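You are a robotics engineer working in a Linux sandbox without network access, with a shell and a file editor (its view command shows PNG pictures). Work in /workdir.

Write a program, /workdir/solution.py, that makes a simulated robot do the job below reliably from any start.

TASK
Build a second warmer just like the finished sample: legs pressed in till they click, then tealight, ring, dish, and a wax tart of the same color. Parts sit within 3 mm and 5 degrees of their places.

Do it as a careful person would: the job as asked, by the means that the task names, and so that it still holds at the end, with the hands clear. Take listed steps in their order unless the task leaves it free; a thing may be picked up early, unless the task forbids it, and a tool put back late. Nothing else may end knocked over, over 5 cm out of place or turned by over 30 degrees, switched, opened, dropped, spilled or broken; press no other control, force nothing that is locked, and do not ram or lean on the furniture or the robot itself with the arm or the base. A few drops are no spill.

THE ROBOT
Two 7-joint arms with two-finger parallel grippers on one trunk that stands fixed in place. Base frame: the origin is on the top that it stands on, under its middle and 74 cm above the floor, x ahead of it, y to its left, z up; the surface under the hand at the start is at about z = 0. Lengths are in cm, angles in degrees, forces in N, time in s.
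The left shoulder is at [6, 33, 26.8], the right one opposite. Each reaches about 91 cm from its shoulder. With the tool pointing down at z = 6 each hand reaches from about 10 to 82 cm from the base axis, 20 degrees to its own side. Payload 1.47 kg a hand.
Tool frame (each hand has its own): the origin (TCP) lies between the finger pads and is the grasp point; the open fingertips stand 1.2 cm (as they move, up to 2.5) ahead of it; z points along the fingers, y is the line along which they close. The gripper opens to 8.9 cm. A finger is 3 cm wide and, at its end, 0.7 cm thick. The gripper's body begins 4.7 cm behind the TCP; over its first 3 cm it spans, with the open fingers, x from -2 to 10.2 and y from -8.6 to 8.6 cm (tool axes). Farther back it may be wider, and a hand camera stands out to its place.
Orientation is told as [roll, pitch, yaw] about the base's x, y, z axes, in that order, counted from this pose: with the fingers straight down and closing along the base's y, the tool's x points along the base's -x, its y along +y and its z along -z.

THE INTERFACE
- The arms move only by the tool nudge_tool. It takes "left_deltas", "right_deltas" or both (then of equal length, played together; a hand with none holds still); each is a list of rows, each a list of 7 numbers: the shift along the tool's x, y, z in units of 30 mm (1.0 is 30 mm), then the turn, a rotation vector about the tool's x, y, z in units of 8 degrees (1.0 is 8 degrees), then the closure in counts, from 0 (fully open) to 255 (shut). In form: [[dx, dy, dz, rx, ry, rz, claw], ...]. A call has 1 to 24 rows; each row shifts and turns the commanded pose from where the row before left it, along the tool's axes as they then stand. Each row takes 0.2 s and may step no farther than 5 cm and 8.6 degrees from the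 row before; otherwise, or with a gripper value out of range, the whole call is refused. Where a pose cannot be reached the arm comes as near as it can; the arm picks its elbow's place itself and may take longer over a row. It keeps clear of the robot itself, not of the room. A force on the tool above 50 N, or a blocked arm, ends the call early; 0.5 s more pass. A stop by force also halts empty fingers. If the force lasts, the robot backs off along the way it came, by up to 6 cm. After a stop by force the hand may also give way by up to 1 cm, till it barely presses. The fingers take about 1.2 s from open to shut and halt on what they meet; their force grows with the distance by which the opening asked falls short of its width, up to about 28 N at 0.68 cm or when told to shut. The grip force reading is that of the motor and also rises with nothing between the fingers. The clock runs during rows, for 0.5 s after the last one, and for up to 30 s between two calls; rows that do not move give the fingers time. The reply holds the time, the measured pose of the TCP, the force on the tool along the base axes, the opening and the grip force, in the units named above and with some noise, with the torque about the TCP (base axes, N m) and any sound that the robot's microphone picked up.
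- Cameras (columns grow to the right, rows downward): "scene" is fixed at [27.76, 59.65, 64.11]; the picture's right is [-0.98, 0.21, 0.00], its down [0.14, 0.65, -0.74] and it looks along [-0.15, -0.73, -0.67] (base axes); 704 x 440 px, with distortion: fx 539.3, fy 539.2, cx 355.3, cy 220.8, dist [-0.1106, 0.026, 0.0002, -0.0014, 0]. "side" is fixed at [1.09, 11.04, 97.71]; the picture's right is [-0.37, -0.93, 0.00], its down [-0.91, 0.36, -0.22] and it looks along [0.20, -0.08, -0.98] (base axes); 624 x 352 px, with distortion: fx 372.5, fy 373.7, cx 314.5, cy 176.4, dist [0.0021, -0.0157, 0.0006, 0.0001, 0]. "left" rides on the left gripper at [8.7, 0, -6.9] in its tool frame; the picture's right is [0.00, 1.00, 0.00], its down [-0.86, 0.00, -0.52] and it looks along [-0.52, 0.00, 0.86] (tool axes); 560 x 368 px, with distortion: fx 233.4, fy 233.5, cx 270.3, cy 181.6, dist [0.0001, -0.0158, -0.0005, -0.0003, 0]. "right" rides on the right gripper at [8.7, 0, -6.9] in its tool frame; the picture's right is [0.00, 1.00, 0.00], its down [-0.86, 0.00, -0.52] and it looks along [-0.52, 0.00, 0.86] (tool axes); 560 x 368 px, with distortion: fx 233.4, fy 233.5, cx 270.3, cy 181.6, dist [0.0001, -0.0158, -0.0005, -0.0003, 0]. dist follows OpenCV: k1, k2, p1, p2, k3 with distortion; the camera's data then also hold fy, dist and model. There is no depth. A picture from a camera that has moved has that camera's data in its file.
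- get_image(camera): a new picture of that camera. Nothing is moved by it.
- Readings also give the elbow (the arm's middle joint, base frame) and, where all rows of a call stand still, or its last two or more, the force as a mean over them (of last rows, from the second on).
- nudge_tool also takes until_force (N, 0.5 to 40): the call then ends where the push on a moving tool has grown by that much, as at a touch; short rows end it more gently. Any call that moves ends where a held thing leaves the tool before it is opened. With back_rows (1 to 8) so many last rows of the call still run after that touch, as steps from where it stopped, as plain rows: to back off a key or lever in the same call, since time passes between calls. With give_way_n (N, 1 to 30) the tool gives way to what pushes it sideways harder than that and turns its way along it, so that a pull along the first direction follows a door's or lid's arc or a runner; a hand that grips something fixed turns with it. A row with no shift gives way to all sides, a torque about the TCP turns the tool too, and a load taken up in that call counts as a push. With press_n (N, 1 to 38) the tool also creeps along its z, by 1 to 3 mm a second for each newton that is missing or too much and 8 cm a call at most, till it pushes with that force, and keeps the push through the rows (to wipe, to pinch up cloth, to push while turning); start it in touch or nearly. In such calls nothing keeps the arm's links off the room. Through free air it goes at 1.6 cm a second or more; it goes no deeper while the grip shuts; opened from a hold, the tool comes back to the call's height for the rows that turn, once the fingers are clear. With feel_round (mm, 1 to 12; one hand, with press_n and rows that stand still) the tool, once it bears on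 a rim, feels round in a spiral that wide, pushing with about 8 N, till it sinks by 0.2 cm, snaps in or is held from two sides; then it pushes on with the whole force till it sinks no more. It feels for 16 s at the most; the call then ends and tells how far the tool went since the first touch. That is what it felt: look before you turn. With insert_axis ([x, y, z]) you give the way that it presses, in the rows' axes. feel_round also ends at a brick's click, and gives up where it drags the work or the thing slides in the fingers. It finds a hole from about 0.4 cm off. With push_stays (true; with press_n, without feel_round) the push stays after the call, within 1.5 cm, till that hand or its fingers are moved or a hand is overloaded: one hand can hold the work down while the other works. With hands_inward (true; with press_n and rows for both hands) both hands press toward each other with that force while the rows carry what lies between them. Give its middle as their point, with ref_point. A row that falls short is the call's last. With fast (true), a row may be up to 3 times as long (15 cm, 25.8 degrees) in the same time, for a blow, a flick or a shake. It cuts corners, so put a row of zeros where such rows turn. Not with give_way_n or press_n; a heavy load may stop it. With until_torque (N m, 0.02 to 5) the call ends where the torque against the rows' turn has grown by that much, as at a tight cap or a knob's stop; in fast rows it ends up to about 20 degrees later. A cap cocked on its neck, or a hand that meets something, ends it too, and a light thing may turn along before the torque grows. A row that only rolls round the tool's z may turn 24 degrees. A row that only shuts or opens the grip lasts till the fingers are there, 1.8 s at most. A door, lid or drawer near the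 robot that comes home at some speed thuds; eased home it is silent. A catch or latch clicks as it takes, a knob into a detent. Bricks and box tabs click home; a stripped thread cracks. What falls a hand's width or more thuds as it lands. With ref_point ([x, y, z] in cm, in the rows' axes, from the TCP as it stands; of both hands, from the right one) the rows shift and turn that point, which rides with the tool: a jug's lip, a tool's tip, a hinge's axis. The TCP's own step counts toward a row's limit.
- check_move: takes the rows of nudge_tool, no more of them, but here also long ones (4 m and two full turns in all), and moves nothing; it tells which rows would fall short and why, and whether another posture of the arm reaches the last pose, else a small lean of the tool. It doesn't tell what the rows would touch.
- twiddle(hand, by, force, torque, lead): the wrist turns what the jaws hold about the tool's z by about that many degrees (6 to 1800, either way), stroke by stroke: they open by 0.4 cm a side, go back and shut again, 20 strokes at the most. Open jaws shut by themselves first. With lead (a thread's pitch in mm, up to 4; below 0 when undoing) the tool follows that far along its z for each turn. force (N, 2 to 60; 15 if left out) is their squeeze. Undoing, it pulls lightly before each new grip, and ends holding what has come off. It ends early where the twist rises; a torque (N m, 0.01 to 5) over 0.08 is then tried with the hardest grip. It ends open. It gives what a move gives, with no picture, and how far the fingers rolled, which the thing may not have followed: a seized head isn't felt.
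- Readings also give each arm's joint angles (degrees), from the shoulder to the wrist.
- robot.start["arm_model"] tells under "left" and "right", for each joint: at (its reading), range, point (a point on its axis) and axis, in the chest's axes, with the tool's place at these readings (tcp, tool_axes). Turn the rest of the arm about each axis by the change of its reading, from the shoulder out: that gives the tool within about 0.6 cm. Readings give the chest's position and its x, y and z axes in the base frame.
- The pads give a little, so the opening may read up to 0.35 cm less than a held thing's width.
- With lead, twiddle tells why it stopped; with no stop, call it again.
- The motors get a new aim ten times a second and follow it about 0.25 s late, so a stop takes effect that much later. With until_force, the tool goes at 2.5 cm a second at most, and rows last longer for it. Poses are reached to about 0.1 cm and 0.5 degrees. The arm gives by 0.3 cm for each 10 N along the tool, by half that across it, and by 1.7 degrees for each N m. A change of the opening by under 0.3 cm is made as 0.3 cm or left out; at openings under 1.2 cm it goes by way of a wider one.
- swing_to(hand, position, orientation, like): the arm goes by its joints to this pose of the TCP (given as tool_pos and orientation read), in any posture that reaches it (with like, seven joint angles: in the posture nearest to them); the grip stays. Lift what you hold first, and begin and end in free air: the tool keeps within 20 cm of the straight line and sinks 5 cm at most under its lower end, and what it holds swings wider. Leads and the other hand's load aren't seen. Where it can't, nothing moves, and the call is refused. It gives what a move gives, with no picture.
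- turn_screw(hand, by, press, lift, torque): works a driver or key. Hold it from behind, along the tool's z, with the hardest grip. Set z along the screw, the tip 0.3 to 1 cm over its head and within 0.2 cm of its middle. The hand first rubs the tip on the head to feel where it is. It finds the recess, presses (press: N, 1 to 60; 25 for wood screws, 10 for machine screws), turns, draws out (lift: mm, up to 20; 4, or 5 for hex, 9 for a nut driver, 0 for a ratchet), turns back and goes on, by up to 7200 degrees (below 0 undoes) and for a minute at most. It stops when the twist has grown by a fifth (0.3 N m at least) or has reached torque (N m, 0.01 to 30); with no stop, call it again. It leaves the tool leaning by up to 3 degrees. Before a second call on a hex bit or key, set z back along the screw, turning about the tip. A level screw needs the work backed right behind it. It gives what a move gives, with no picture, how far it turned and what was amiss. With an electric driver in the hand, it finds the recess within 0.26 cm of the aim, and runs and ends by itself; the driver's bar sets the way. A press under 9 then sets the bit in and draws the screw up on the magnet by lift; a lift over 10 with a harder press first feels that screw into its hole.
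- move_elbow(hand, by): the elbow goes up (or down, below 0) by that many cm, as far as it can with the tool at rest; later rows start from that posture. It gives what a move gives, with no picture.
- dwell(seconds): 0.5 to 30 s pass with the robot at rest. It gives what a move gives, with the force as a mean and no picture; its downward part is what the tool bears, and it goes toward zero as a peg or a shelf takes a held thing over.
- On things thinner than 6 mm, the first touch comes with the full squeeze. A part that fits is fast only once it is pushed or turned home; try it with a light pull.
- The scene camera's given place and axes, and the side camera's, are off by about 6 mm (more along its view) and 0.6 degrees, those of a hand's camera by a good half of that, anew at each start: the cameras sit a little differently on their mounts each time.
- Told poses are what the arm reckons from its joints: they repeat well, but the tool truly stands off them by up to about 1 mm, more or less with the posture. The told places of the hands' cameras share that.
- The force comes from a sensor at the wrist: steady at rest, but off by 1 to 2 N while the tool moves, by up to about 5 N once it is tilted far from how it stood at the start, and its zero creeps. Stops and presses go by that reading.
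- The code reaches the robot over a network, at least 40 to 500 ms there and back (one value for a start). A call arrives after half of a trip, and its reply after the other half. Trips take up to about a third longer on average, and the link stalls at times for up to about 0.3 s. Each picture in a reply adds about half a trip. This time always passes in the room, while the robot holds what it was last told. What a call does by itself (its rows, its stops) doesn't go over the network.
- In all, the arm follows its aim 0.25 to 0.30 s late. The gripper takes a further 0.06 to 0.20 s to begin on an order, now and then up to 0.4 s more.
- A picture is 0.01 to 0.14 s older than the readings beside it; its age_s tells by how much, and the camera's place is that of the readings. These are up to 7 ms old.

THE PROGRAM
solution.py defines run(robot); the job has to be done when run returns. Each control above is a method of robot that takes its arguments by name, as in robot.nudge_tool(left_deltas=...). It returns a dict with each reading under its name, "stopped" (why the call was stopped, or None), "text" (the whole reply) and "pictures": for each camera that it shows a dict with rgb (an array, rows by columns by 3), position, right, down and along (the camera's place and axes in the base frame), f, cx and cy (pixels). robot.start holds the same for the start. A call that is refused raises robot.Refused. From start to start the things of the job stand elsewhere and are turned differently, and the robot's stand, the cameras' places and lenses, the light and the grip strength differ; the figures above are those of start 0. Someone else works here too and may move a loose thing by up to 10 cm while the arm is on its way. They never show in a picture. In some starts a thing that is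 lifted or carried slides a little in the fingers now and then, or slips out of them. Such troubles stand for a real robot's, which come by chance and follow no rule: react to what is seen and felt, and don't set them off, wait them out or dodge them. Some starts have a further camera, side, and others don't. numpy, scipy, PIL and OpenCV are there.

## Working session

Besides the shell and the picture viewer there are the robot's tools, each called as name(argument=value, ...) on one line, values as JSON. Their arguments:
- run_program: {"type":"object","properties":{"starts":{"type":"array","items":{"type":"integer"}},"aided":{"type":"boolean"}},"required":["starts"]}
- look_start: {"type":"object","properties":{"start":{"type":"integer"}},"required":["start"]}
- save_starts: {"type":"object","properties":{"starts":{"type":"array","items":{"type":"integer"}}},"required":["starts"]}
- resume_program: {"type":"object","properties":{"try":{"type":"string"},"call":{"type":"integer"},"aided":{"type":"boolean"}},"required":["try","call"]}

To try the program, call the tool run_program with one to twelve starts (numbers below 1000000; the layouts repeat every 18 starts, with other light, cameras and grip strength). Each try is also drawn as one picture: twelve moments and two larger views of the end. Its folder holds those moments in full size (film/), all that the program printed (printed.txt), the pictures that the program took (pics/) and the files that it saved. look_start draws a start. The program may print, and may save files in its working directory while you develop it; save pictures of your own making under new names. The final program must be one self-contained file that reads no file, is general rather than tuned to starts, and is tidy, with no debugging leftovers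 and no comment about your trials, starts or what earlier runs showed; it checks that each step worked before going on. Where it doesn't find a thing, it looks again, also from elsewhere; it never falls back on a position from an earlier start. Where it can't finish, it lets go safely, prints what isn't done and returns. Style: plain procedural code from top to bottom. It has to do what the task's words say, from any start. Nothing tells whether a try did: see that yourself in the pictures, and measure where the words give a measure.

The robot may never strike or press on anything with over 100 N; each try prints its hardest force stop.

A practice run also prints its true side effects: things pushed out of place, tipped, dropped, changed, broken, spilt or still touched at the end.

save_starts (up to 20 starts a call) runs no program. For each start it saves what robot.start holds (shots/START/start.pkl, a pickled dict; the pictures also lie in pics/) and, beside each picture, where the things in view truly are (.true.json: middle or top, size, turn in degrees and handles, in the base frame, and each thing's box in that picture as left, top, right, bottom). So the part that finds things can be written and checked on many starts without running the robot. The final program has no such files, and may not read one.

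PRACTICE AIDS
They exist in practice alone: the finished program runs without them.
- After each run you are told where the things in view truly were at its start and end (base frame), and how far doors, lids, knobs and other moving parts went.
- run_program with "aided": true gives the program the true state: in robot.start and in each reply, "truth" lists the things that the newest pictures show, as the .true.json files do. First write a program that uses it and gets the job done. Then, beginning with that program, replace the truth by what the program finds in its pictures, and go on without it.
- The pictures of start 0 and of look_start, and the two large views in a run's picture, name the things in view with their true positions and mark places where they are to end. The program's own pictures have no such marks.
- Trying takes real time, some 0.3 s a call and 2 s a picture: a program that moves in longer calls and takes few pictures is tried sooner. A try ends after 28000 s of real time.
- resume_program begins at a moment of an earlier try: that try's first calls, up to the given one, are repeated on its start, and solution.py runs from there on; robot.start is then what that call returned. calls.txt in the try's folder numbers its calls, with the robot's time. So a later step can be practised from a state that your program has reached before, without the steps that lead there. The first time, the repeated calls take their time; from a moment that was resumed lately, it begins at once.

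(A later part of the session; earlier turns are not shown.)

```bash
cd /workdir; cat > tr.py <<'E'
import json,glob
def truth(s):
    T={}
    for f in glob.glob(f'/workdir/shots/{s}/pics/*.true.json'):
        for t in json.load(open(f))['things']:
            if 'size' in t: T[(t['name'],tuple(t['centre']))]=t
    return list(T.values())
E
python3 -c "
from tr import *
import pickle
for s in range(18):
    d=pickle.load(open(f'shots/{s}/start.pkl','rb'))
    print('---',s,list(d['pictures']),d['left_tool_pos'],d['right_tool_pos'],d['left_orientation'],d['right_orientation'],d['chest position'], d['pictures']['scene']['position'], d['pictures']['side']['position'] if 'side' in d['pictures'] else '')
    print('; '.join(f\"{t['name']} {t['centre']} {t['yaw']:.0f}\"+(f\" tilt{t['tilt']}\" if t['tilt'] else '') for t in sorted(truth(s),key=lambda t:t['name']) if t['name'] not in ('carousel turntable','carousel base','fan wheel')))
"
python3 -c "
import cv2,numpy as np
for k,r in enumerate([range(0,6),range(6,12),range(12,18)]):
    ims=[cv2.resize(cv2.imread(f'shots/{s}/pics/000_scene.png'),(704,440)) for s in r]
    cv2.imwrite(f'pics/m{k}.png',np.vstack([np.hstack(ims[i:i+2]) for i in (0,2,4)]))
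"
```

```text
--- 0 ['scene', 'right', 'left', 'side'] [34.44, 18.67, 34.71] [38.31, -8.34, 33.23] [0.0, 0.0, 0.0] [0.1, 0.0, -0.1] [-0.02, -0.01, 26.82] [27.76 59.65 64.11] [ 1.09 11.04 97.71]
brass leg [42.2, 18.3, 5.9] -115; brass leg [40.2, 13.8, 5.9] -115; brass leg [38.1, 9.3, 5.9] -115; green wax tart [29.0, -27.0, 0.9] -90; leaflet [50.6, -40.0, 13.3] 90; leg block [40.2, 13.8, 1.0] -115; pink wax tart [18.0, 19.6, 0.9] -168; ring rest [21.5, -17.0, 0.5] -90; sample warmer [40.0, -2.0, 7.7] -90; tall tealight [10.3, 1.0, 1.1] -114; warmer base [24.7, -0.1, 1.2] -92; warmer dish [19.8, -37.2, 1.3] -32; warmer ring [31.0, -15.9, 0.4] 140
--- 1 ['scene', 'right', 'left', 'side'] [42.95, 38.26, 24.67] [54.65, -3.99, 28.89] [0.0, 0.0, 0.0] [0.1, 0.0, 0.1] [-0.0, 0.01, 26.81] [ 50.62 -94.72  88.35] [ 12.13  12.64 104.97]
brass leg [40.3, 18.3, 5.9] -115; brass leg [38.2, 13.8, 5.9] -115; brass leg [36.0, 9.3, 5.9] -115; green wax tart [34.0, -27.0, 0.9] -90; leaflet [55.6, -40.0, 13.3] 90; leg block [38.2, 13.8, 1.0] -115; pink wax tart [11.8, 22.4, 0.9] 76; sample warmer [45.0, -2.0, 7.7] -90; tall tealight [32.1, 29.4, 1.1] -25; warmer base [18.3, 2.1, 1.2] -124; warmer dish [21.6, -31.1, 1.3] -26; warmer ring [18.7, -15.7, 1.4] 92
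--- 2 ['scene', 'right', 'left', 'side'] [48.69, 31.92, 25.5] [37.92, -9.95, 31.42] [0.1, -0.2, -0.3] [0.2, -0.1, -0.1] [0.0, -0.0, 26.79] [87.5  -6.22 62.34] [-2.52 13.56 96.35]
brass leg [40.9, 23.6, 5.9] -87; brass leg [41.1, 18.6, 5.9] -87; brass leg [41.4, 13.6, 5.9] -87; green wax tart [34.0, -22.0, 0.9] -90; leaflet [55.6, -35.0, 13.3] 90; leg block [41.1, 18.6, 1.0] -87; pink wax tart [29.3, 20.9, 0.9] -52; ring rest [26.5, -12.0, 0.5] -90; sample warmer [45.0, 3.0, 7.7] -90; tall tealight [22.6, 36.2, 1.1] 14; warmer base [16.4, 3.3, 1.2] -58; warmer dish [8.4, -15.3, 1.3] 156; warmer ring [37.1, -13.1, 0.4] -82
--- 3 ['scene', 'right', 'left', 'side'] [38.17, 8.74, 30.29] [54.3, -32.04, 24.8] [0.0, 0.1, 0.0] [0.0, 0.0, -0.1] [-0.01, 0.0, 26.79] [125.26  11.25  77.19] [ 2.28 -1.97 97.71]
brass leg [37.5, 15.5, 5.9] -98; brass leg [36.8, 10.6, 5.9] -98; brass leg [36.1, 5.6, 5.9] -98; green wax tart [34.0, -37.0, 0.9] -90; leaflet [55.6, -50.0, 13.3] 90; leg block [36.8, 10.6, 1.0] -98; pink wax tart [20.5, 1.0, 0.9] -171; ring rest [30.6, -26.0, 0.5] -108; sample warmer [45.0, -12.0, 7.7] -90; tall tealight [12.2, -13.5, 1.1] 13; warmer base [27.5, -9.9, 1.2] -90; warmer dish [6.5, -22.6, 1.3] -130; warmer ring [35.2, -26.4, 1.4] -135
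--- 4 ['scene', 'right', 'left', 'side'] [38.93, -4.21, 29.63] [36.01, -49.47, 33.66] [0.0, 0.0, 0.0] [-0.1, 0.0, 0.0] [-0.01, 0.02, 26.8] [ 98.6  -60.16  82.26] [ 69.61  -3.44 138.63]
brass leg [24.3, -20.1, 5.9] -41; brass leg [28.1, -23.3, 5.9] -41; brass leg [31.9, -26.6, 5.9] -41; leg block [28.1, -23.3, 1.0] -41; pink wax tart [39.1, -6.9, 0.9] 101; ring rest [55.5, -46.3, 0.5] -45; sample warmer [58.0, -22.6, 7.7] -45; tall tealight [22.0, -43.9, 1.1] -139; warmer base [45.2, -37.7, 1.2] -5; warmer dish [53.6, -70.4, 1.3] 140; warmer ring [41.5, -55.6, 0.4] 140
--- 5 ['scene', 'right', 'left', 'side'] [45.58, -8.08, 25.36] [37.82, -47.66, 35.31] [0.0, -0.1, -0.1] [0.0, 0.1, -0.1] [0.01, -0.0, 26.79] [ 85.49 -62.2   91.54] [ 26.34   6.57 107.76]
brass leg [22.9, -4.8, 5.9] -36; brass leg [26.9, -7.8, 5.9] -36; brass leg [31.0, -10.7, 5.9] -36; green wax tart [60.8, -41.0, 0.9] -45; leg block [26.9, -7.8, 1.0] -36; pink wax tart [17.8, -26.1, 0.9] 37; ring rest [48.4, -39.3, 0.5] -45; sample warmer [50.9, -15.6, 7.7] -45; tall tealight [15.3, -0.1, 1.1] 92; warmer base [34.3, -32.7, 1.2] -53; warmer dish [41.7, -49.6, 1.3] 112; warmer ring [54.3, -61.9, 0.4] 153
--- 6 ['scene', 'right', 'left', 'side'] [41.89, 19.69, 31.57] [34.76, -18.01, 33.42] [0.0, 0.0, -0.1] [0.0, 0.0, 0.0] [-0.0, 0.02, 26.79] [80.84 -8.76 78.96] [ -5.25   0.33 102.68]
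brass leg [31.5, 14.1, 5.9] -59; brass leg [34.0, 9.8, 5.9] -59; brass leg [36.6, 5.5, 5.9] -59; green wax tart [34.0, -32.0, 0.9] -90; leaflet [55.6, -45.0, 13.3] 90; leg block [34.0, 9.8, 1.0] -59; pink wax tart [19.8, 20.6, 0.9] 132; ring rest [23.3, -24.2, 0.5] -86; sample warmer [45.0, -7.0, 7.7] -90; tall tealight [12.7, 17.7, 1.1] 4; warmer base [16.9, -6.2, 1.2] 153; warmer dish [31.5, -46.9, 1.3] 176; warmer ring [27.9, -23.1, 1.4] 174
--- 7 ['scene', 'right', 'left', 'side'] [46.2, -1.63, 29.85] [34.93, -30.4, 33.37] [0.0, 0.0, -0.1] [0.1, 0.0, -0.2] [-0.0, -0.01, 26.81] [45.66 52.36 58.57] [ 25.08  -7.01 101.63]
brass leg [31.1, 10.6, 5.9] -94; brass leg [30.8, 5.6, 5.9] -94; brass leg [30.4, 0.6, 5.9] -94; green wax tart [34.0, -42.0, 0.9] -90; leaflet [55.6, -55.0, 13.3] 90; leg block [30.8, 5.6, 1.0] -94; pink wax tart [41.3, -6.2, 0.9] -91; ring rest [31.6, -31.0, 0.5] -106; sample warmer [45.0, -17.0, 7.7] -90; tall tealight [9.3, 9.0, 1.1] -33; warmer base [30.2, -13.8, 1.2] -88; warmer dish [25.9, -47.6, 1.3] -96; warmer ring [35.5, -32.8, 1.4] 84
--- 8 ['scene', 'right', 'left', 'side'] [41.76, 19.91, 25.39] [42.86, -17.39, 25.44] [0.0, 0.0, -0.1] [0.0, -0.1, 0.1] [-0.0, 0.01, 26.78] [115.94   6.72  80.33] [-6.86 -5.5  94.73]
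brass leg [44.5, 15.8, 5.9] -102; brass leg [43.4, 10.9, 5.9] -102; brass leg [42.4, 6.0, 5.9] -102; green wax tart [34.0, -32.0, 0.9] -90; leaflet [55.6, -45.0, 13.3] 90; leg block [43.4, 10.9, 1.0] -102; pink wax tart [31.4, 26.8, 0.9] -143; ring rest [26.5, -22.0, 0.5] -90; sample warmer [45.0, -7.0, 7.7] -90; tall tealight [13.8, 11.5, 1.1] -139; warmer base [16.5, -3.7, 1.2] -40; warmer dish [10.5, -19.3, 1.3] 126; warmer ring [27.1, -21.0, 1.4] 50
--- 9 ['scene', 'right', 'left', 'side'] [28.13, 66.36, 28.57] [45.66, -7.7, 25.35] [-0.1, 0.0, 0.0] [0.0, 0.0, 0.0] [-0.01, 0.01, 26.79] [89.18 59.86 74.05] [ 54.81  15.67 110.55]
brass leg [34.7, 20.4, 5.9] -96; brass leg [34.1, 15.5, 5.9] -96; brass leg [33.6, 10.5, 5.9] -96; green wax tart [34.0, -27.0, 0.9] -90; leaflet [55.6, -40.0, 13.3] 90; leg block [34.1, 15.5, 1.0] -96; pink wax tart [24.1, 16.6, 0.9] -165; ring rest [26.5, -17.0, 0.5] -90; sample warmer [45.0, -2.0, 7.7] -90; tall tealight [46.2, 10.4, 1.1] 165; warmer base [19.1, 4.6, 1.2] -39; warmer dish [17.4, -29.9, 1.3] -34; warmer ring [19.3, -13.5, 1.0] 46 tilt8
--- 10 ['scene', 'right', 'left', 'side'] [38.65, 6.32, 32.3] [39.38, -24.18, 31.15] [0.0, 0.0, 0.1] [0.0, 0.0, 0.0] [-0.01, -0.0, 26.8] [ 69.36 -55.43  59.5 ] [  5.07 -34.48  98.2 ]
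brass leg [37.6, 31.1, 5.9] -101; brass leg [36.6, 26.2, 5.9] -101; brass leg [35.6, 21.3, 5.9] -101; green wax tart [34.0, -22.0, 0.9] -90; leaflet [55.6, -35.0, 13.3] 90; leg block [36.6, 26.2, 1.0] -101; pink wax tart [18.9, 18.7, 0.9] -1; ring rest [26.5, -12.0, 0.5] -90; sample warmer [45.0, 3.0, 7.7] -90; tall tealight [25.1, 7.9, 1.1] 4; warmer base [22.7, -28.5, 1.2] 145; warmer dish [9.9, 9.1, 1.3] -162; warmer ring [14.9, -14.9, 0.4] 88
--- 11 ['scene', 'right', 'left', 'side'] [45.06, 10.55, 28.44] [41.8, -19.85, 25.9] [0.0, 0.0, 0.0] [0.0, -0.1, 0.0] [0.01, 0.0, 26.81] [89.45 23.33 67.62] [ 12.17 -15.75 106.43]
brass leg [33.1, 16.3, 5.9] -79; brass leg [34.0, 11.4, 5.9] -79; brass leg [35.0, 6.5, 5.9] -79; green wax tart [34.0, -37.0, 0.9] -90; leaflet [55.6, -50.0, 13.3] 90; leg block [34.0, 11.4, 1.0] -79; pink wax tart [52.5, 12.6, 0.9] -79; ring rest [26.5, -27.0, 0.5] -90; sample warmer [45.0, -12.0, 7.7] -90; tall tealight [24.8, 5.4, 1.1] -36; warmer base [24.2, -8.1, 1.2] 5; warmer dish [23.6, -46.9, 1.3] 127; warmer ring [38.1, -26.7, 0.4] 52
--- 12 ['scene', 'right', 'left', 'side'] [46.26, -0.28, 25.5] [38.63, -51.18, 33.15] [0.0, 0.0, 0.0] [0.2, 0.0, -0.2] [0.02, -0.02, 26.81] [39.63 46.1  65.53] [ 31.4  -21.83 101.85]
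brass leg [32.6, 4.2, 5.9] -73; brass leg [34.1, -0.6, 5.9] -73; brass leg [35.6, -5.3, 5.9] -73; green wax tart [34.0, -42.0, 0.9] -90; leaflet [55.6, -55.0, 13.3] 90; leg block [34.1, -0.6, 1.0] -73; pink wax tart [54.4, -6.0, 0.9] -179; ring rest [26.5, -32.0, 0.5] -90; sample warmer [45.0, -17.0, 7.7] -90; tall tealight [21.3, 2.8, 1.1] 84; warmer base [16.9, -15.2, 1.2] 12; warmer dish [14.9, -49.0, 1.3] 7; warmer ring [22.6, -30.3, 1.1] 53 tilt9
--- 13 ['scene', 'right', 'left', 'side'] [45.98, 5.03, 25.55] [41.81, -37.49, 32.73] [0.0, 0.0, 0.0] [-0.2, 0.1, 0.1] [-0.0, -0.01, 26.79] [ 70.2  -30.63  80.98] [ 4.95  8.15 96.65]
brass leg [42.0, 14.0, 5.9] -93; brass leg [41.7, 9.0, 5.9] -93; brass leg [41.4, 4.0, 5.9] -93; green wax tart [34.0, -32.0, 0.9] -90; leaflet [55.6, -45.0, 13.3] 90; leg block [41.7, 9.0, 1.0] -93; pink wax tart [21.3, -13.5, 0.9] -163; ring rest [17.3, -24.5, 0.5] -70; sample warmer [45.0, -7.0, 7.7] -90; tall tealight [27.6, 11.8, 1.1] 169; warmer base [17.0, -2.4, 1.2] 124; warmer dish [24.2, -38.7, 1.3] 100; warmer ring [20.9, -23.3, 1.4] 92
--- 14 ['scene', 'right', 'left', 'side'] [36.34, 14.62, 33.21] [40.43, -22.5, 33.37] [0.0, 0.0, 0.0] [0.0, 0.0, 0.0] [-0.01, 0.01, 26.8] [ 74.28 -11.05  81.53] [11.18 -1.35 99.48]
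brass leg [34.0, 19.1, 5.9] -129; brass leg [30.8, 15.3, 5.9] -129; brass leg [27.7, 11.4, 5.9] -129; green wax tart [34.0, -32.0, 0.9] -90; leaflet [55.6, -45.0, 13.3] 90; leg block [30.8, 15.3, 1.0] -129; pink wax tart [43.1, 7.1, 0.9] 33; ring rest [19.8, -25.1, 0.5] -111; sample warmer [45.0, -7.0, 7.7] -90; tall tealight [15.3, 9.6, 1.1] 96; warmer base [22.2, -2.1, 1.2] -156; warmer dish [25.3, -44.4, 1.3] -142; warmer ring [21.9, -25.1, 1.4] 17
--- 15 ['scene', 'right', 'left', 'side'] [38.83, -5.0, 29.66] [39.69, -50.33, 26.8] [0.0, -0.1, -0.1] [0.0, 0.1, 0.0] [0.01, 0.02, 26.81] [ 72.47 -67.24  65.84] [ 29.69 -26.08 104.42]
brass leg [21.9, 3.1, 5.9] -100; brass leg [21.0, -1.8, 5.9] -100; brass leg [20.1, -6.8, 5.9] -100; cream chime candle [69.0, -75.7, 5.8] 90; green wax tart [29.0, -47.0, 0.9] -90; leaflet [50.6, -60.0, 13.3] 90; leg block [21.0, -1.8, 1.0] -100; pink wax tart [6.5, -6.3, 0.9] 123; ring rest [33.4, -35.6, 0.5] -67; sample warmer [40.0, -22.0, 7.7] -90; tall tealight [11.6, 13.3, 1.1] -83; warmer base [19.8, -20.5, 1.2] 8; warmer dish [20.3, -58.5, 1.3] -158; warmer ring [28.4, -36.2, 1.1] -18 tilt9
--- 16 ['scene', 'right', 'left', 'side'] [45.99, -4.65, 22.38] [42.21, -46.47, 30.37] [0.0, 0.0, 0.0] [0.0, 0.0, 0.0] [0.0, -0.01, 26.81] [ 75.03 -43.14  78.41] [21.96 11.41 95.62]
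brass leg [30.2, -2.2, 5.9] -82; brass leg [30.9, -7.2, 5.9] -82; brass leg [31.6, -12.1, 5.9] -82; green wax tart [34.0, -42.0, 0.9] -90; leaflet [55.6, -55.0, 13.3] 90; leg block [30.9, -7.2, 1.0] -82; pink wax tart [44.2, -2.5, 0.9] 167; ring rest [21.9, -34.5, 0.5] -108; sample warmer [45.0, -17.0, 7.7] -90; tall tealight [24.3, 11.5, 1.1] -87; warmer base [16.9, -11.5, 1.2] -58; warmer dish [22.9, -53.0, 1.3] 150; warmer ring [24.9, -32.5, 1.4] 163 tilt8
--- 17 ['scene', 'right', 'left', 'side'] [46.29, -1.18, 24.38] [41.82, -48.58, 27.38] [0.0, 0.0, 0.0] [-0.1, 0.0, -0.1] [-0.02, 0.0, 26.81] [ 98.7  -52.79  81.43] [ 28.38 -26.39 112.66]
brass leg [29.6, -16.0, 5.9] -39; brass leg [33.5, -19.2, 5.9] -39; brass leg [37.4, -22.3, 5.9] -39; green wax tart [60.8, -41.0, 0.9] -45; leg block [33.5, -19.2, 1.0] -39; pink wax tart [29.9, 3.1, 0.9] 136; ring rest [48.4, -39.2, 0.5] -45; sample warmer [50.9, -15.6, 7.7] -45; tall tealight [14.5, -17.5, 1.1] -173; warmer base [28.4, -33.0, 1.2] -178; warmer dish [38.3, -52.1, 1.3] -168; warmer ring [62.5, -52.3, 0.4] 156
```

View /workdir/pics/m0.png

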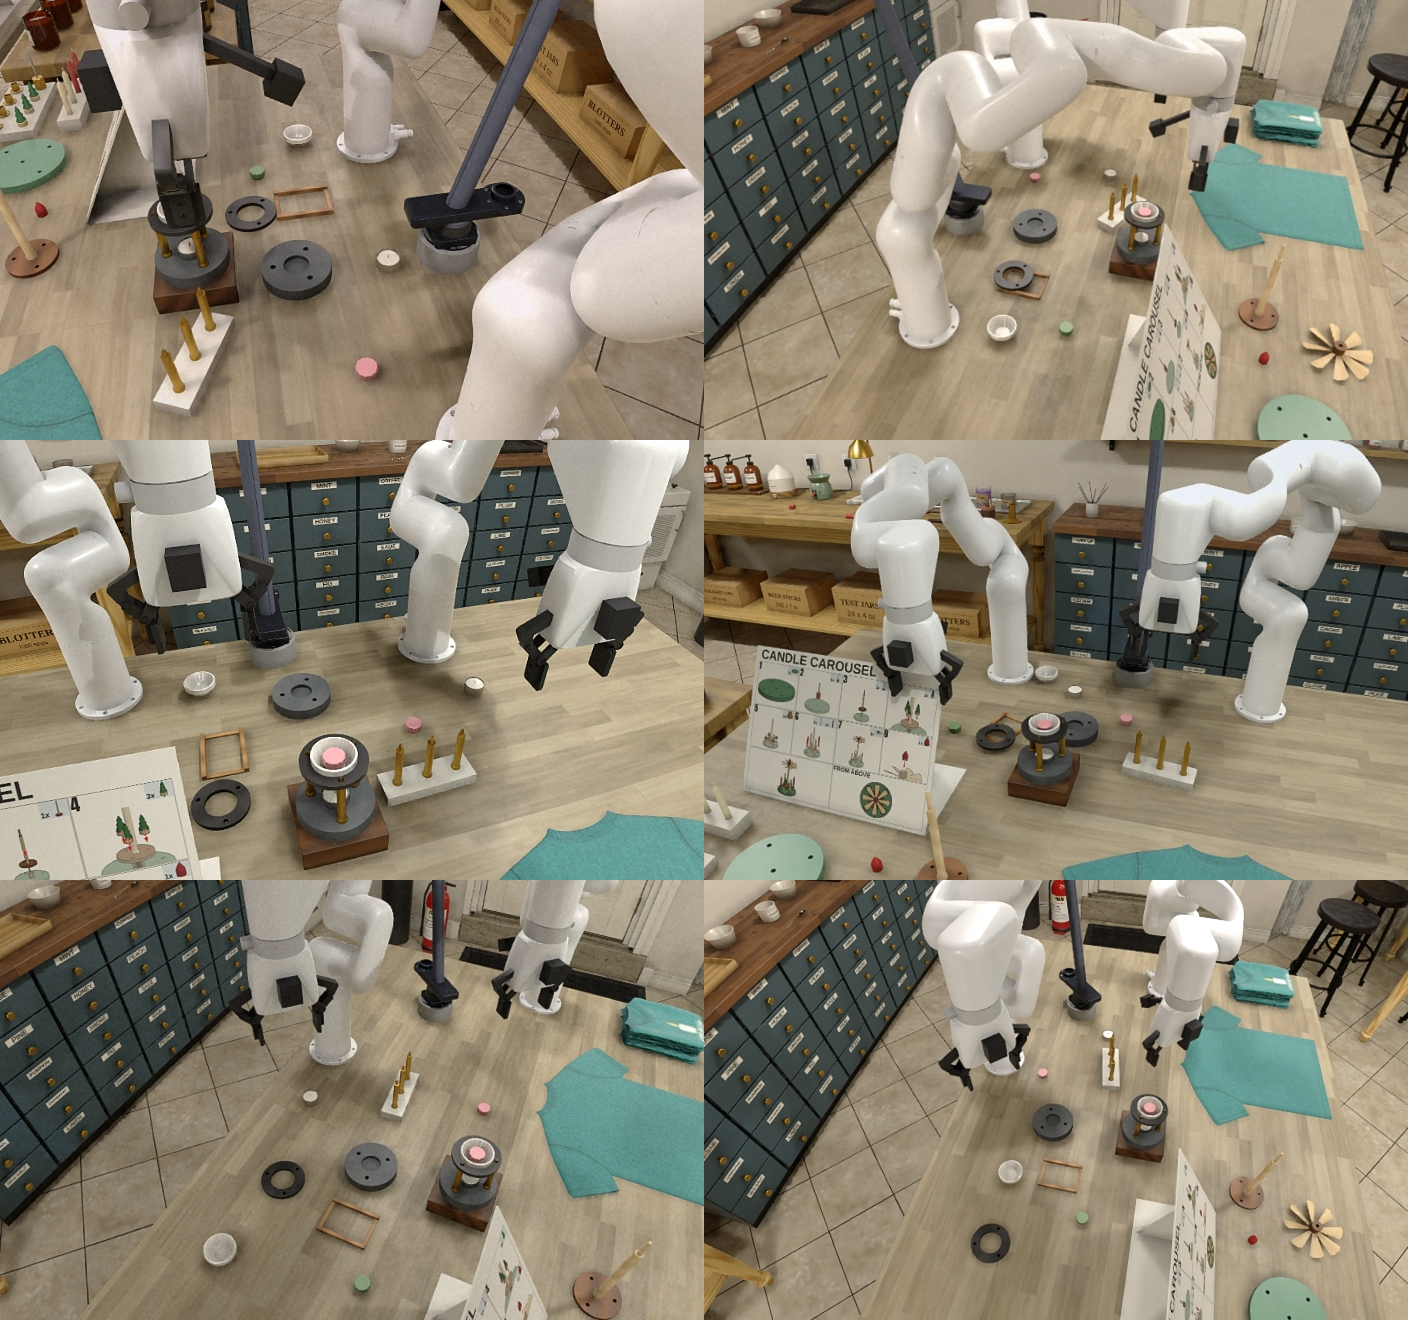

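View /workdir/pics/m1.png

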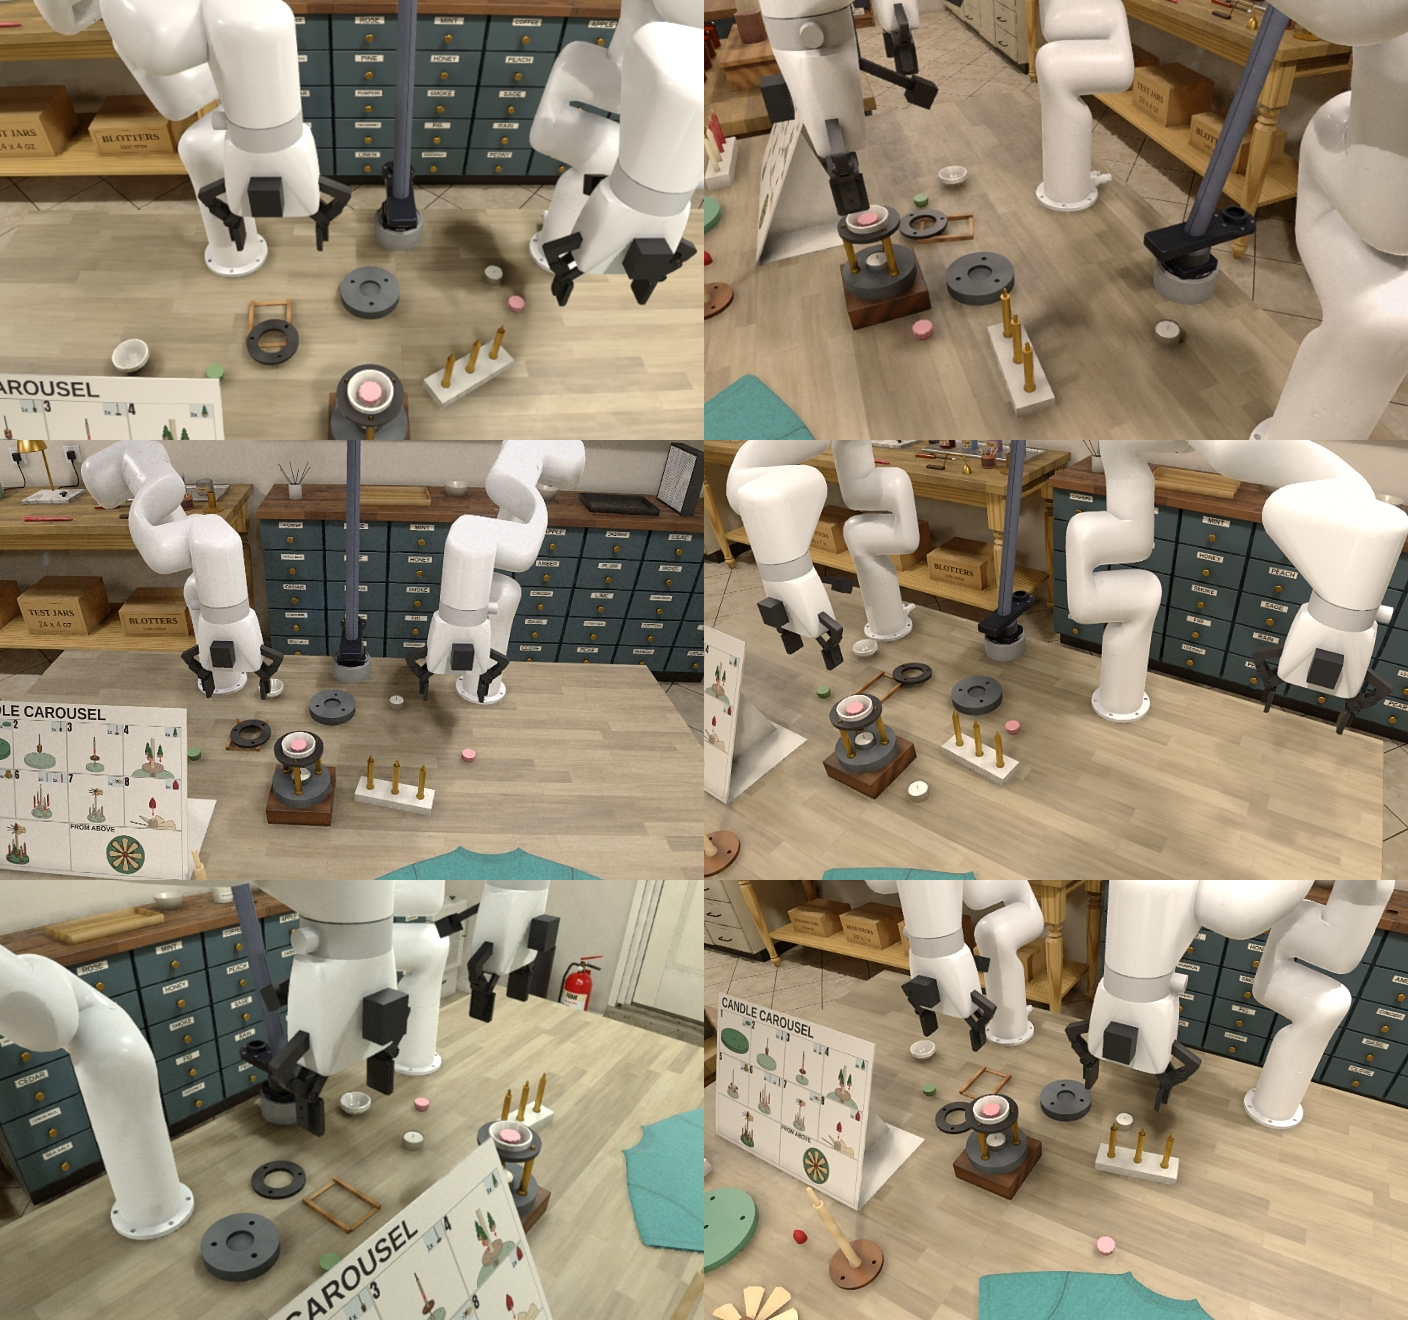

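View /workdir/pics/m2.png

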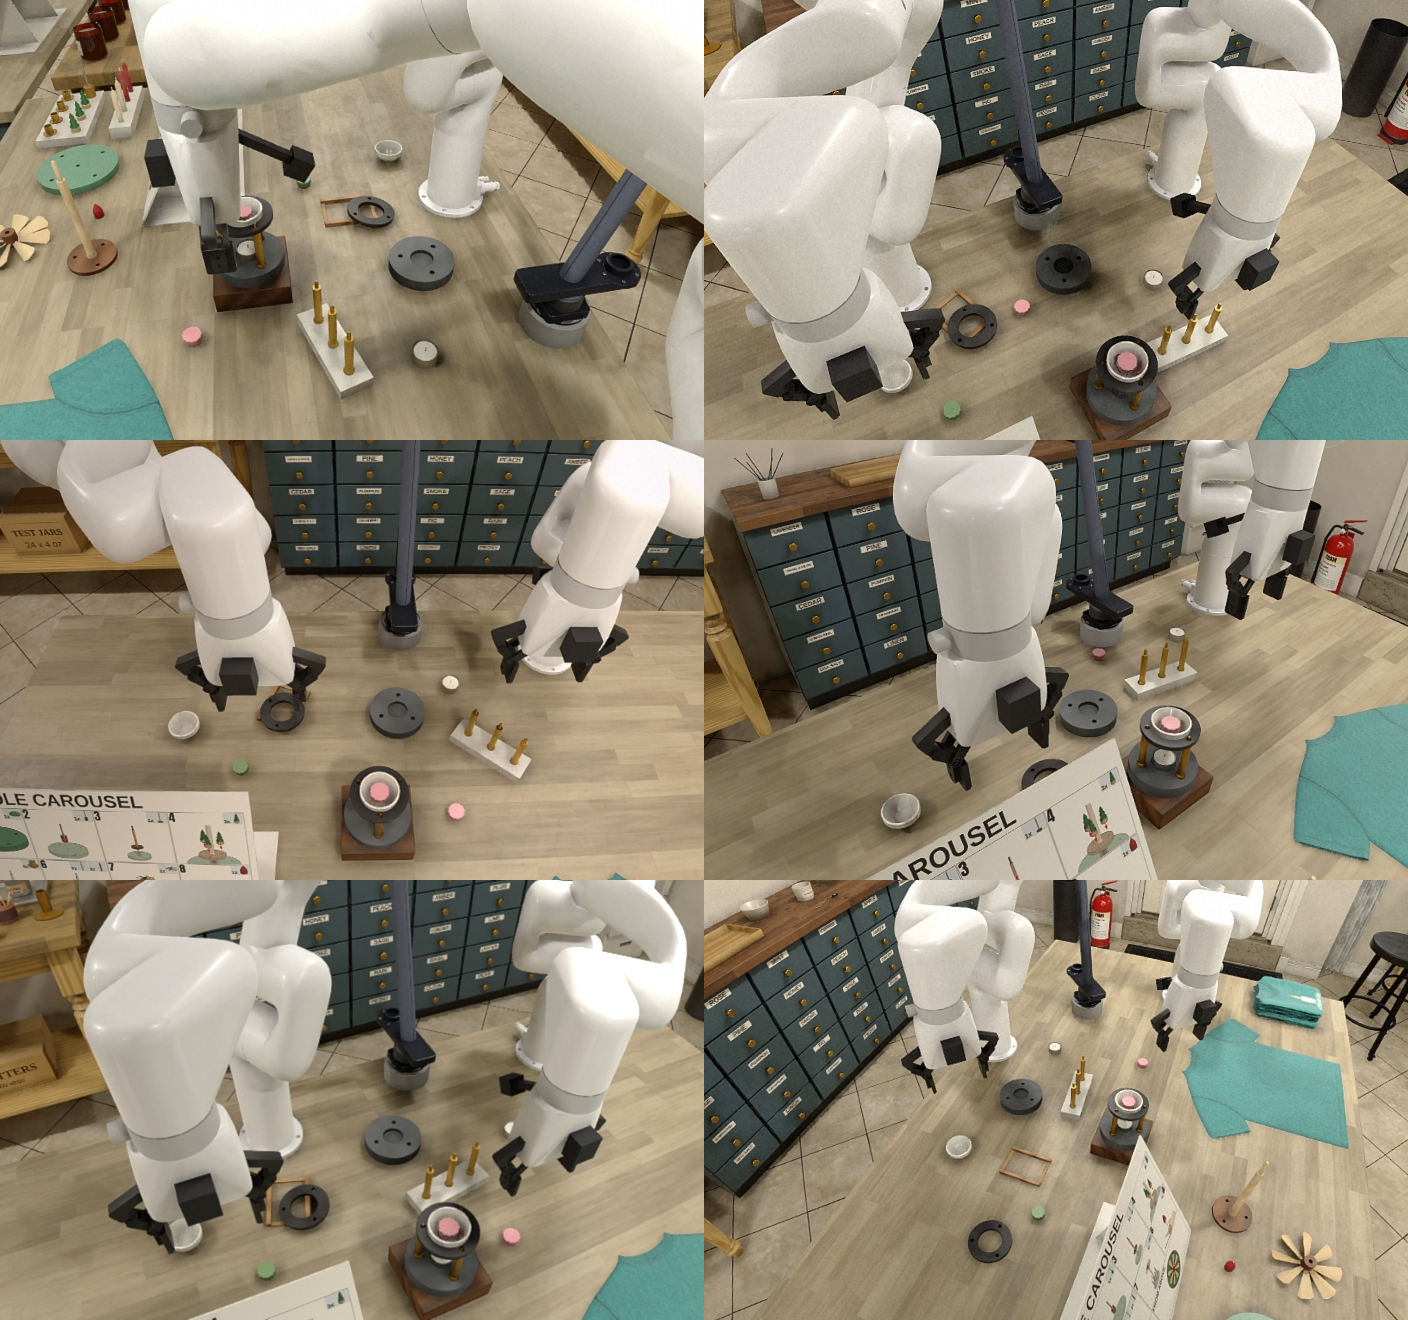

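```bash
cd /workdir; mkdir -p dev; cat > dev/base0.py <<'E'
import numpy as np, cv2, pickle, time
from scipy.spatial.transform import Rotation as Rot
R0=np.diag([-1.,1,-1])
def rpy(o): return Rot.from_euler('xyz',o,degrees=True).as_matrix()@R0
def ori(R): return Rot.from_matrix(R@R0).as_euler('xyz',degrees=True)
def tool(yaw,tilt=0,roll=0):
    return Rot.from_euler('z',yaw,degrees=True).as_matrix()@Rot.from_euler('y',tilt,degrees=True).as_matrix()@Rot.from_euler('x',roll,degrees=True).as_matrix()@R0
S={}
def pose(h):
    r=S['r']; return np.array(r[h+'_tool_pos']),rpy(r[h+'_orientation'])
def rows_to(p0,Ra,p1,Rb,claw,step=4.5,ang=8):
    rv=Rot.from_matrix(Ra.T@Rb).as_rotvec()
    n=max(1,int(np.ceil(max(np.linalg.norm(p1-p0)/step,np.degrees(np.linalg.norm(rv))/ang))))
    out=[];R=Ra
    for i in range(n):
        out.append([*(R.T@(p1-p0)/n/3),*(np.degrees(rv)/n/8),claw]); R=R@Rot.from_rotvec(rv/n).as_matrix()
    return [[float(v) for v in r] for r in out]
def go(h,p,R=None,claw=None,step=4.5,v=True,**kw):
    p0,Ra=pose(h)
    if R is None: R=Ra
    if claw is not None: S[h]=claw
    rows=rows_to(p0,Ra,np.array(p,float),R,S.get(h,0),step)
    for i in range(0,len(rows),24):
        S['r']=S['robot'].nudge_tool(**{h+'_deltas':rows[i:i+24]},**kw)
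    r=S['r']
    if v: print('go',h,np.round(p,2),'->',r[h+'_tool_pos'],r[h+'_orientation'],'F',r[h+'_ft_force'],'w',r[h+'_gripper_width'],r[h+'_grasp_force'],'t',r['t'],r['stopped'],r[h+'_joint angles'])
    return r
def grip(h,c):
    S[h]=c; S['r']=r=S['robot'].nudge_tool(**{h+'_deltas':[[0,0,0,0,0,0,c]]})
    print('grip',c,r[h+'_gripper_width'],r[h+'_grasp_force'],r['t'],r['stopped']); return r
def snap(cam,name):
    r=S['robot'].get_image(camera=cam); S['r']=r
    d={k:v for k,v in r.items() if k!='pictures'}; d['pic']={k:v for k,v in r['pictures'][cam].items()}; d['pic']['rgb']=np.array(r['pictures'][cam]['rgb'])
    pickle.dump(d,open(name+'.pkl','wb')); cv2.imwrite(name+'.png',d['pic']['rgb'][...,::-1]); return d
CAM=np.array([8.7,0,-6.9]); ALONG=np.array([-0.5168,0,0.8561])
def view(h,target,dist,yaw,tilt,**kw):
    R=tool(yaw,tilt); p=np.array(target)-R@(CAM+ALONG*dist)
    return go(h,p,R,**kw)
def T(name): return [t for t in S['truth'] if t['name']==name]
def init(robot):
    S['robot']=robot; S['r']=robot.start; t=robot.start.get('truth'); S['truth']=t['things'] if isinstance(t,dict) else t
E
cat dev/base0.py > solution.py; cat >> solution.py <<'E'
def run(robot):
    init(robot)
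    print(type(robot),[a for a in dir(robot) if not a.startswith('_')])
    print(S['truth'][:2])
    t0=time.time()
    r=go('left',[30,40,35],tool(0)); print(r['text'],list(r['pictures']),list(r),time.time()-t0)
    h='right'
    go(h,[25,-5,30],tool(0))
    view(h,[24.7,-0.1,2.4],18,0,20); d=snap(h,'a_base'); print(d['text'],time.time()-t0)
    view(h,[24.7,-0.1,2.4],15,0,0); snap(h,'a_base2')
    go(h,[25,-5,30],tool(0))
    view(h,[31,-15.9,0.8],16,0,0); snap(h,'a_ring')
    go(h,[22,-20,25],tool(0))
    view(h,[19.8,-37.2,1.3],16,30,0); snap(h,'a_dish')
    go(h,[22,-20,25],tool(0))
    go(h,[22,-10,25],tool(0))
    view(h,[40,-2,9],24,0,-25); snap(h,'a_sample')
    view(h,[40,-2,9],22,0,-45); snap(h,'a_sample2')
    go(h,[22,0,25],tool(0,-20))
    view(h,[40.2,13.8,6],22,0,-35); snap(h,'a_legs')
    snap('scene','a_scene')
    for c in (50,100,150,200,230,255,0):
        grip(h,c)
    print(time.time()-t0)
E
```

```text
(no output)
```

run_program(starts=[0], aided=true)

```text
start 0: the program crashed; ended at 6 s after 4 calls; force stops 0; side effects: none; picture: runs/002_start0/film.png
truly, at the start (base frame, cm): warmer base middle [24.7, -0.1, 1.2], turned -92.0 degrees; tall tealight middle [10.3, 1.0, 1.1], turned -114.0 degrees; warmer ring middle [31.0, -15.9, 0.4], turned 140.0 degrees; warmer dish middle [19.8, -37.2, 1.3], turned -32.0 degrees; pink wax tart middle [18.0, 19.6, 0.9], turned -168.0 degrees; brass leg middle [42.2, 18.3, 5.9], turned -115.0 degrees; brass leg middle [40.2, 13.8, 5.9], turned -115.0 degrees; brass leg middle [38.1, 9.3, 5.9], turned -115.0 degrees; sample warmer middle [40.0, -2.0, 7.7], turned -90.0 degrees; leg block middle [40.2, 13.8, 1.0], turned -115.0 degrees; ring rest middle [21.5, -17.0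, 0.5], turned -90.0 degrees; green wax tart middle [29.0, -27.0, 0.9], turned -90.0 degrees; carousel turntable middle [68.0, -12.0, 10.3], turned 90.0 degrees; leaflet middle [50.6, -40.0, 13.3], turned 90.0 degrees
truly, at the end (base frame, cm): warmer base middle [24.7, -0.1, 1.2], turned -92.0 degrees; tall tealight middle [10.3, 1.0, 1.1], turned -114.0 degrees; warmer ring middle [31.0, -15.9, 0.4], turned 140.0 degrees; warmer dish middle [19.8, -37.2, 1.3], turned -32.0 degrees; pink wax tart middle [18.0, 19.6, 0.9], turned -168.0 degrees; brass leg middle [42.2, 18.3, 5.9], turned -115.0 degrees; brass leg middle [40.2, 13.8, 5.9], turned -115.0 degrees; brass leg middle [38.1, 9.3, 5.9], turned -115.0 degrees; sample warmer middle [40.0, -2.0, 7.7], turned -90.0 degrees; ring rest middle [21.5, -17.0, 0.5], turned -90.0 degrees; leg block middle [40.2, 13.8, 1.0], turned -115.0 degrees; green wax tart middle [29.0, -27.0, 0.9], turned -90.0 degrees; carousel turntable middle [68.0, -12.0, 10.3], turned 90.0 degrees
.3, 1.0, 1.1], 'size': [3.8, 3.8, 2.1], 'yaw': -114.0, 'tilt': 0, 'foot_top_z': [0.0, 2.1]}]
go left [30 40 35] -> [30.04, 40.01, 34.98] [0.0, 0.0, 0.0] F [-0.1, -0.4, -0.2] w 8.87 0.1 t 2.4 None [47.2, -60.1, -32.1, 131.0, -28.3, 103.1, -157.1]
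t: 2.4
left_tool_pos: [30.04, 40.01, 34.98]
left_orientation: [0.0, 0.0, 0.0]
left_ft_force: [-0.1, -0.4, -0.2]
left_wrist_torque: [0.05, -0.02, 0.0]
left_gripper_width: 8.87
left_grasp_force: 0.1
left_joint angles: [47.2, -60.1, -32.1, 131.0, -28.3, 103.1, -157.1]
left_elbow: [-7.69, 51.91, 45.21]
right_tool_pos: [38.31, -8.34, 33.23]
right_orientation: [0.1, 0.0, -0.1]
right_ft_force: [0.0, -0.1, 0.0]
right_wrist_torque: [0.01, 0.0, 0.0]
right_gripper_width: 8.87
right_grasp_force: 0.1
right_joint angles: [43.9, -14.2, -5.7, 114.6, -1.4, 79.5, -141.3]
right_elbow: [4.81, -34.89, 56.51]
left joints allow a turn about the tool's z of: [80.0, -360.0]
chest position: [-0.02, -0.01, 26.82]
chest axes: [[1.0, 0.0, 0.0], [0.0, 1.0, 0.0], [0.0, 0.0, 1.0]] [] ['stopped', 'text', 't', 'left_tool_pos', 'left_orientation', 'left_ft_force', 'left_wrist_torque', 'left_gripper_width', 'left_grasp_force', 'left_joint angles', 'left_elbow', 'right_tool_pos', 'right_orientation', 'right_ft_force', 'right_wrist_torque', 'right_gripper_width', 'right_grasp_force', 'right_joint angles', 'right_elbow', "left joints allow a turn about the tool's z of", 'chest position', 'chest axes', 'truth', 'pictures'] 2.2058088779449463
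go right [25 -5 30] -> [24.92, -5.02, 30.0] [0.0, -0.2, -0.1] F [-0.2, 0.0, 0.0] w 8.87 0.0 t 4.0 None [49.5, -27.9, 5.3, 131.3, 2.4, 76.3, -126.3]
go right [27.04 -0.1  10.6 ] -> [27.05, -0.04, 10.55] [-0.2, 20.4, 0.2] F [0.3, 0.7, 0.1] w 8.87 0.0 t 5.6 None [49.2, 5.7, 0.5, 131.1, 17.9, 58.2, -142.0]
taken 6.0478456020355225
Traceback (most recent call last):
  File "solution.py", line 51, in run
    view(h,[24.7,-0.1,2.4],15,0,0); snap(h,'a_base2')
    ~~~~^^^^^^^^^^^^^^^^^^^^^^^^^^
  File "solution.py", line 38, in view
    return go(h,p,R,**kw)
  File "solution.py", line 19, in go
    p0,Ra=pose(h)
          ~~~~^^^
  File "solution.py", line 10, in pose
    r=S['r']; return np.array(r[h+'_tool_pos']),rpy(r[h+'_orientation'])
                              ~^^^^^^^^^^^^^^^
KeyError: 'right_tool_pos'
```

```bash
cd /workdir; python3 - <<'E'
for f in ('dev/base0.py','solution.py'):
    s=open(f).read()
    s=s.replace("r=S['robot'].get_image(camera=cam); S['r']=r\n    d={k:v for k,v in r.items() if k!='pictures'};","r=S['robot'].get_image(camera=cam)\n    d={k:v for k,v in {**S['r'],**r}.items() if k!='pictures'};")
    s=s.replace("print(r['text'],list(r['pictures']),list(r),time.time()-t0)","").replace("    print(S['truth'][:2])\n","")
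    open(f,'w').write(s)
E
ls runs/002_start0 runs/002_start0/*; cat runs/002_start0/calls.txt; head -c 600 runs/002_start0/printed.txt
```

```text
runs/002_start0/a_base.pkl
runs/002_start0/a_base.png
runs/002_start0/calls.txt
runs/002_start0/film.png
runs/002_start0/printed.txt
runs/002_start0/solution.py

runs/002_start0:
a_base.pkl
a_base.png
calls.txt
film
film.png
pics
printed.txt
solution.py

runs/002_start0/film:
00_0s.png
01_0s.png
02_0s.png
03_6s.png
04_6s.png
05_6s.png
06_6s.png
07_6s.png
08_6s.png
09_6s.png
10_6s.png
11_6s.png

runs/002_start0/pics:
000_left.json
000_left.png
000_right.json
000_right.png
000_scene.json
000_scene.png
000_side.json
000_side.png
005_right.json
005_right.png
1 2.4 s nudge_tool
2 4.0 s nudge_tool
3 5.6 s nudge_tool
4 5.8 s get_image
<class '__main__.Robot'> ['Refused', 'start']
[{'name': 'warmer base', 'centre': [24.7, -0.1, 1.2], 'size': [11.0, 11.0, 2.4], 'yaw': -92.0, 'tilt': 0, 'foot_top_z': [0.0, 2.4]}, {'name': 'tall tealight', 'centre': [10.3, 1.0, 1.1], 'size': [3.8, 3.8, 2.1], 'yaw': -114.0, 'tilt': 0, 'foot_top_z': [0.0, 2.1]}]
go left [30 40 35] -> [30.04, 40.01, 34.98] [0.0, 0.0, 0.0] F [-0.1, -0.4, -0.2] w 8.87 0.1 t 2.4 None [47.2, -60.1, -32.1, 131.0, -28.3, 103.1, -157.1]
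t: 2.4
left_tool_pos: [30.04, 40.01, 34.98]
left_orientation: [0.0, 0.0, 0.0]
left_ft_force: [-0.1, -0.4, -0.2]
left_wrist_torque: [0.05
```

run_program(starts=[0], aided=true)

```text
start 0: the program ran to its end; ended at 35 s after 29 calls; force stops 0; side effects: none; picture: runs/003_start0/film.png
truly, at the start (base frame, cm): warmer base middle [24.7, -0.1, 1.2], turned -92.0 degrees; tall tealight middle [10.3, 1.0, 1.1], turned -114.0 degrees; warmer ring middle [31.0, -15.9, 0.4], turned 140.0 degrees; warmer dish middle [19.8, -37.2, 1.3], turned -32.0 degrees; pink wax tart middle [18.0, 19.6, 0.9], turned -168.0 degrees; brass leg middle [42.2, 18.3, 5.9], turned -115.0 degrees; brass leg middle [40.2, 13.8, 5.9], turned -115.0 degrees; brass leg middle [38.1, 9.3, 5.9], turned -115.0 degrees; sample warmer middle [40.0, -2.0, 7.7], turned -90.0 degrees; leg block middle [40.2, 13.8, 1.0], turned -115.0 degrees; ring rest middle [21.5, -17.0, 0.5], turned -90.0 degrees; green wax tart middle [29.0, -27.0, 0.9], turned -90.0 degrees; carousel turntable middle [68.0, -12.0, 10.3], turned 90.0 degrees; leaflet middle [50.6, -40.0, 13.3], turned 90.0 degrees
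truly, at the end (base frame, cm): warmer base middle [24.7, -0.1, 1.2], turned -92.0 degrees; tall tealight middle [10.3, 1.0, 1.1], turned -114.0 degrees; warmer ring middle [31.0, -15.9, 0.4], turned 140.0 degrees; warmer dish middle [19.8, -37.2, 1.3], turned -32.0 degrees; pink wax tart middle [18.0, 19.6, 0.9], turned -168.0 degrees; brass leg middle [42.2, 18.3, 5.9], turned -115.0 degrees; brass leg middle [40.2, 13.8, 5.9], turned -115.0 degrees; brass leg middle [38.1, 9.3, 5.9], turned -115.0 degrees; leg block middle [40.2, 13.8, 1.0], turned -115.0 degrees; sample warmer middle [40.0, -2.0, 7.7], turned -90.0 degrees; ring rest middle [21.5, -17.0, 0.5], turned -90.0 degrees; green wax tart middle [29.0, -27.0, 0.9], turned -90.0 degrees
<class '__main__.Robot'> ['Refused', 'start']
go left [30 40 35] -> [30.04, 40.01, 34.98] [0.0, 0.0, 0.0] F [-0.1, -0.4, -0.2] w 8.87 0.1 t 2.4 None [47.2, -60.1, -32.1, 131.0, -28.3, 103.1, -157.1]
go right [25 -5 30] -> [24.94, -5.02, 29.99] [0.0, -0.2, -0.1] F [-0.3, 0.1, 0.1] w 8.87 0.0 t 4.0 None [49.5, -27.8, 5.2, 131.3, 2.4, 76.3, -126.3]
go right [27.04 -0.1  10.6 ] -> [27.06, -0.1, 10.58] [-0.2, 20.0, 0.1] F [0.3, 0.4, 0.0] w 8.87 0.0 t 5.6 None [49.3, 5.3, 0.5, 131.5, 17.7, 57.8, -141.8]
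taken 6.136414051055908
go right [25.65 -0.1   8.34] -> [25.57, -0.07, 8.39] [0.2, 0.3, 0.0] F [0.1, -0.2, -0.1] w 8.87 0.0 t 7.2 None [54.0, -1.8, 5.1, 145.8, 0.9, 36.0, -121.6]
go right [25 -5 30] -> [25.01, -5.07, 29.96] [0.1, -0.1, 0.1] F [0.3, 0.3, 0.0] w 8.87 0.1 t 9.2 None [52.3, -27.8, 2.8, 131.4, 1.3, 76.2, -125.6]
go right [ 31.43 -15.9    7.6 ] -> [31.36, -15.95, 7.58] [-0.1, 0.0, 0.1] F [-0.2, 0.4, -0.2] w 8.87 0.1 t 11.2 None [44.2, -15.2, -11.2, 161.2, -5.3, 33.9, -142.3]
go right [ 22 -20  25] -> [21.93, -19.97, 25.0] [0.1, -0.3, -0.4] F [-0.1, 0.4, -0.2] w 8.87 0.1 t 13.2 None [44.9, -58.2, -3.9, 156.1, -3.5, 81.9, -136.2]
go right [ 20.17 -36.98   8.1 ] -> [21.4, -25.38, 19.55] [-0.1, 0.3, 9.8] F [0.2, -0.1, -0.2] w 8.87 0.1 t 14.5 None [42.6, -70.1, -13.0, 167.9, -12.3, 82.2, -149.9]
go right [ 22 -20  25] -> [22.01, -20.0, 25.07] [-0.1, -0.4, -0.2] F [0.3, 0.1, -0.3] w 8.87 0.1 t 16.0 None [45.7, -58.2, -4.3, 156.0, -4.1, 82.0, -135.9]
go right [ 22 -10  25] -> [21.97, -10.01, 24.97] [0.0, 0.2, -0.1] F [0.1, -0.1, 0.2] w 8.87 0.0 t 17.5 None [51.0, -39.5, 3.3, 147.2, 2.4, 72.3, -127.1]
go right [30.88 -2.   19.8 ] -> [30.85, -1.96, 19.8] [0.0, -24.9, 0.0] F [-0.4, -0.4, 0.1] w 8.87 0.1 t 18.9 None [40.3, -21.0, 19.2, 147.4, -22.1, 41.5, -105.7]
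go right [29.67 -2.   15.55] -> [29.73, -2.04, 15.6] [0.4, -45.2, -0.2] F [-0.5, -0.2, -0.4] w 8.87 0.1 t 20.6 None [26.8, -20.4, 41.2, 155.2, -55.8, 34.6, -65.9]
go right [22  0 25] -> [22.0, 0.01, 24.98] [0.1, -19.8, 0.1] F [-0.4, 0.2, -0.2] w 8.87 0.0 t 22.6 None [50.6, -27.9, 21.2, 141.5, -10.4, 58.2, -105.0]
go right [31.17 13.8  14.24] -> [31.23, 13.8, 14.27] [-0.1, -34.9, -0.4] F [-0.2, -0.6, -0.2] w 8.87 0.1 t 24.3 None [43.7, 15.3, 30.3, 120.1, -56.8, 51.4, -68.0]
grip 50 7.21 0.1 26.2 None
grip 100 5.41 0.1 27.5 None
grip 150 3.67 0.1 28.8 None
grip 200 1.89 0.0 30.2 None
grip 230 0.8 0.1 31.5 None
grip 255 0.0 22.3 32.6 None
grip 0 8.87 0.1 34.7 None
36.47661232948303
```

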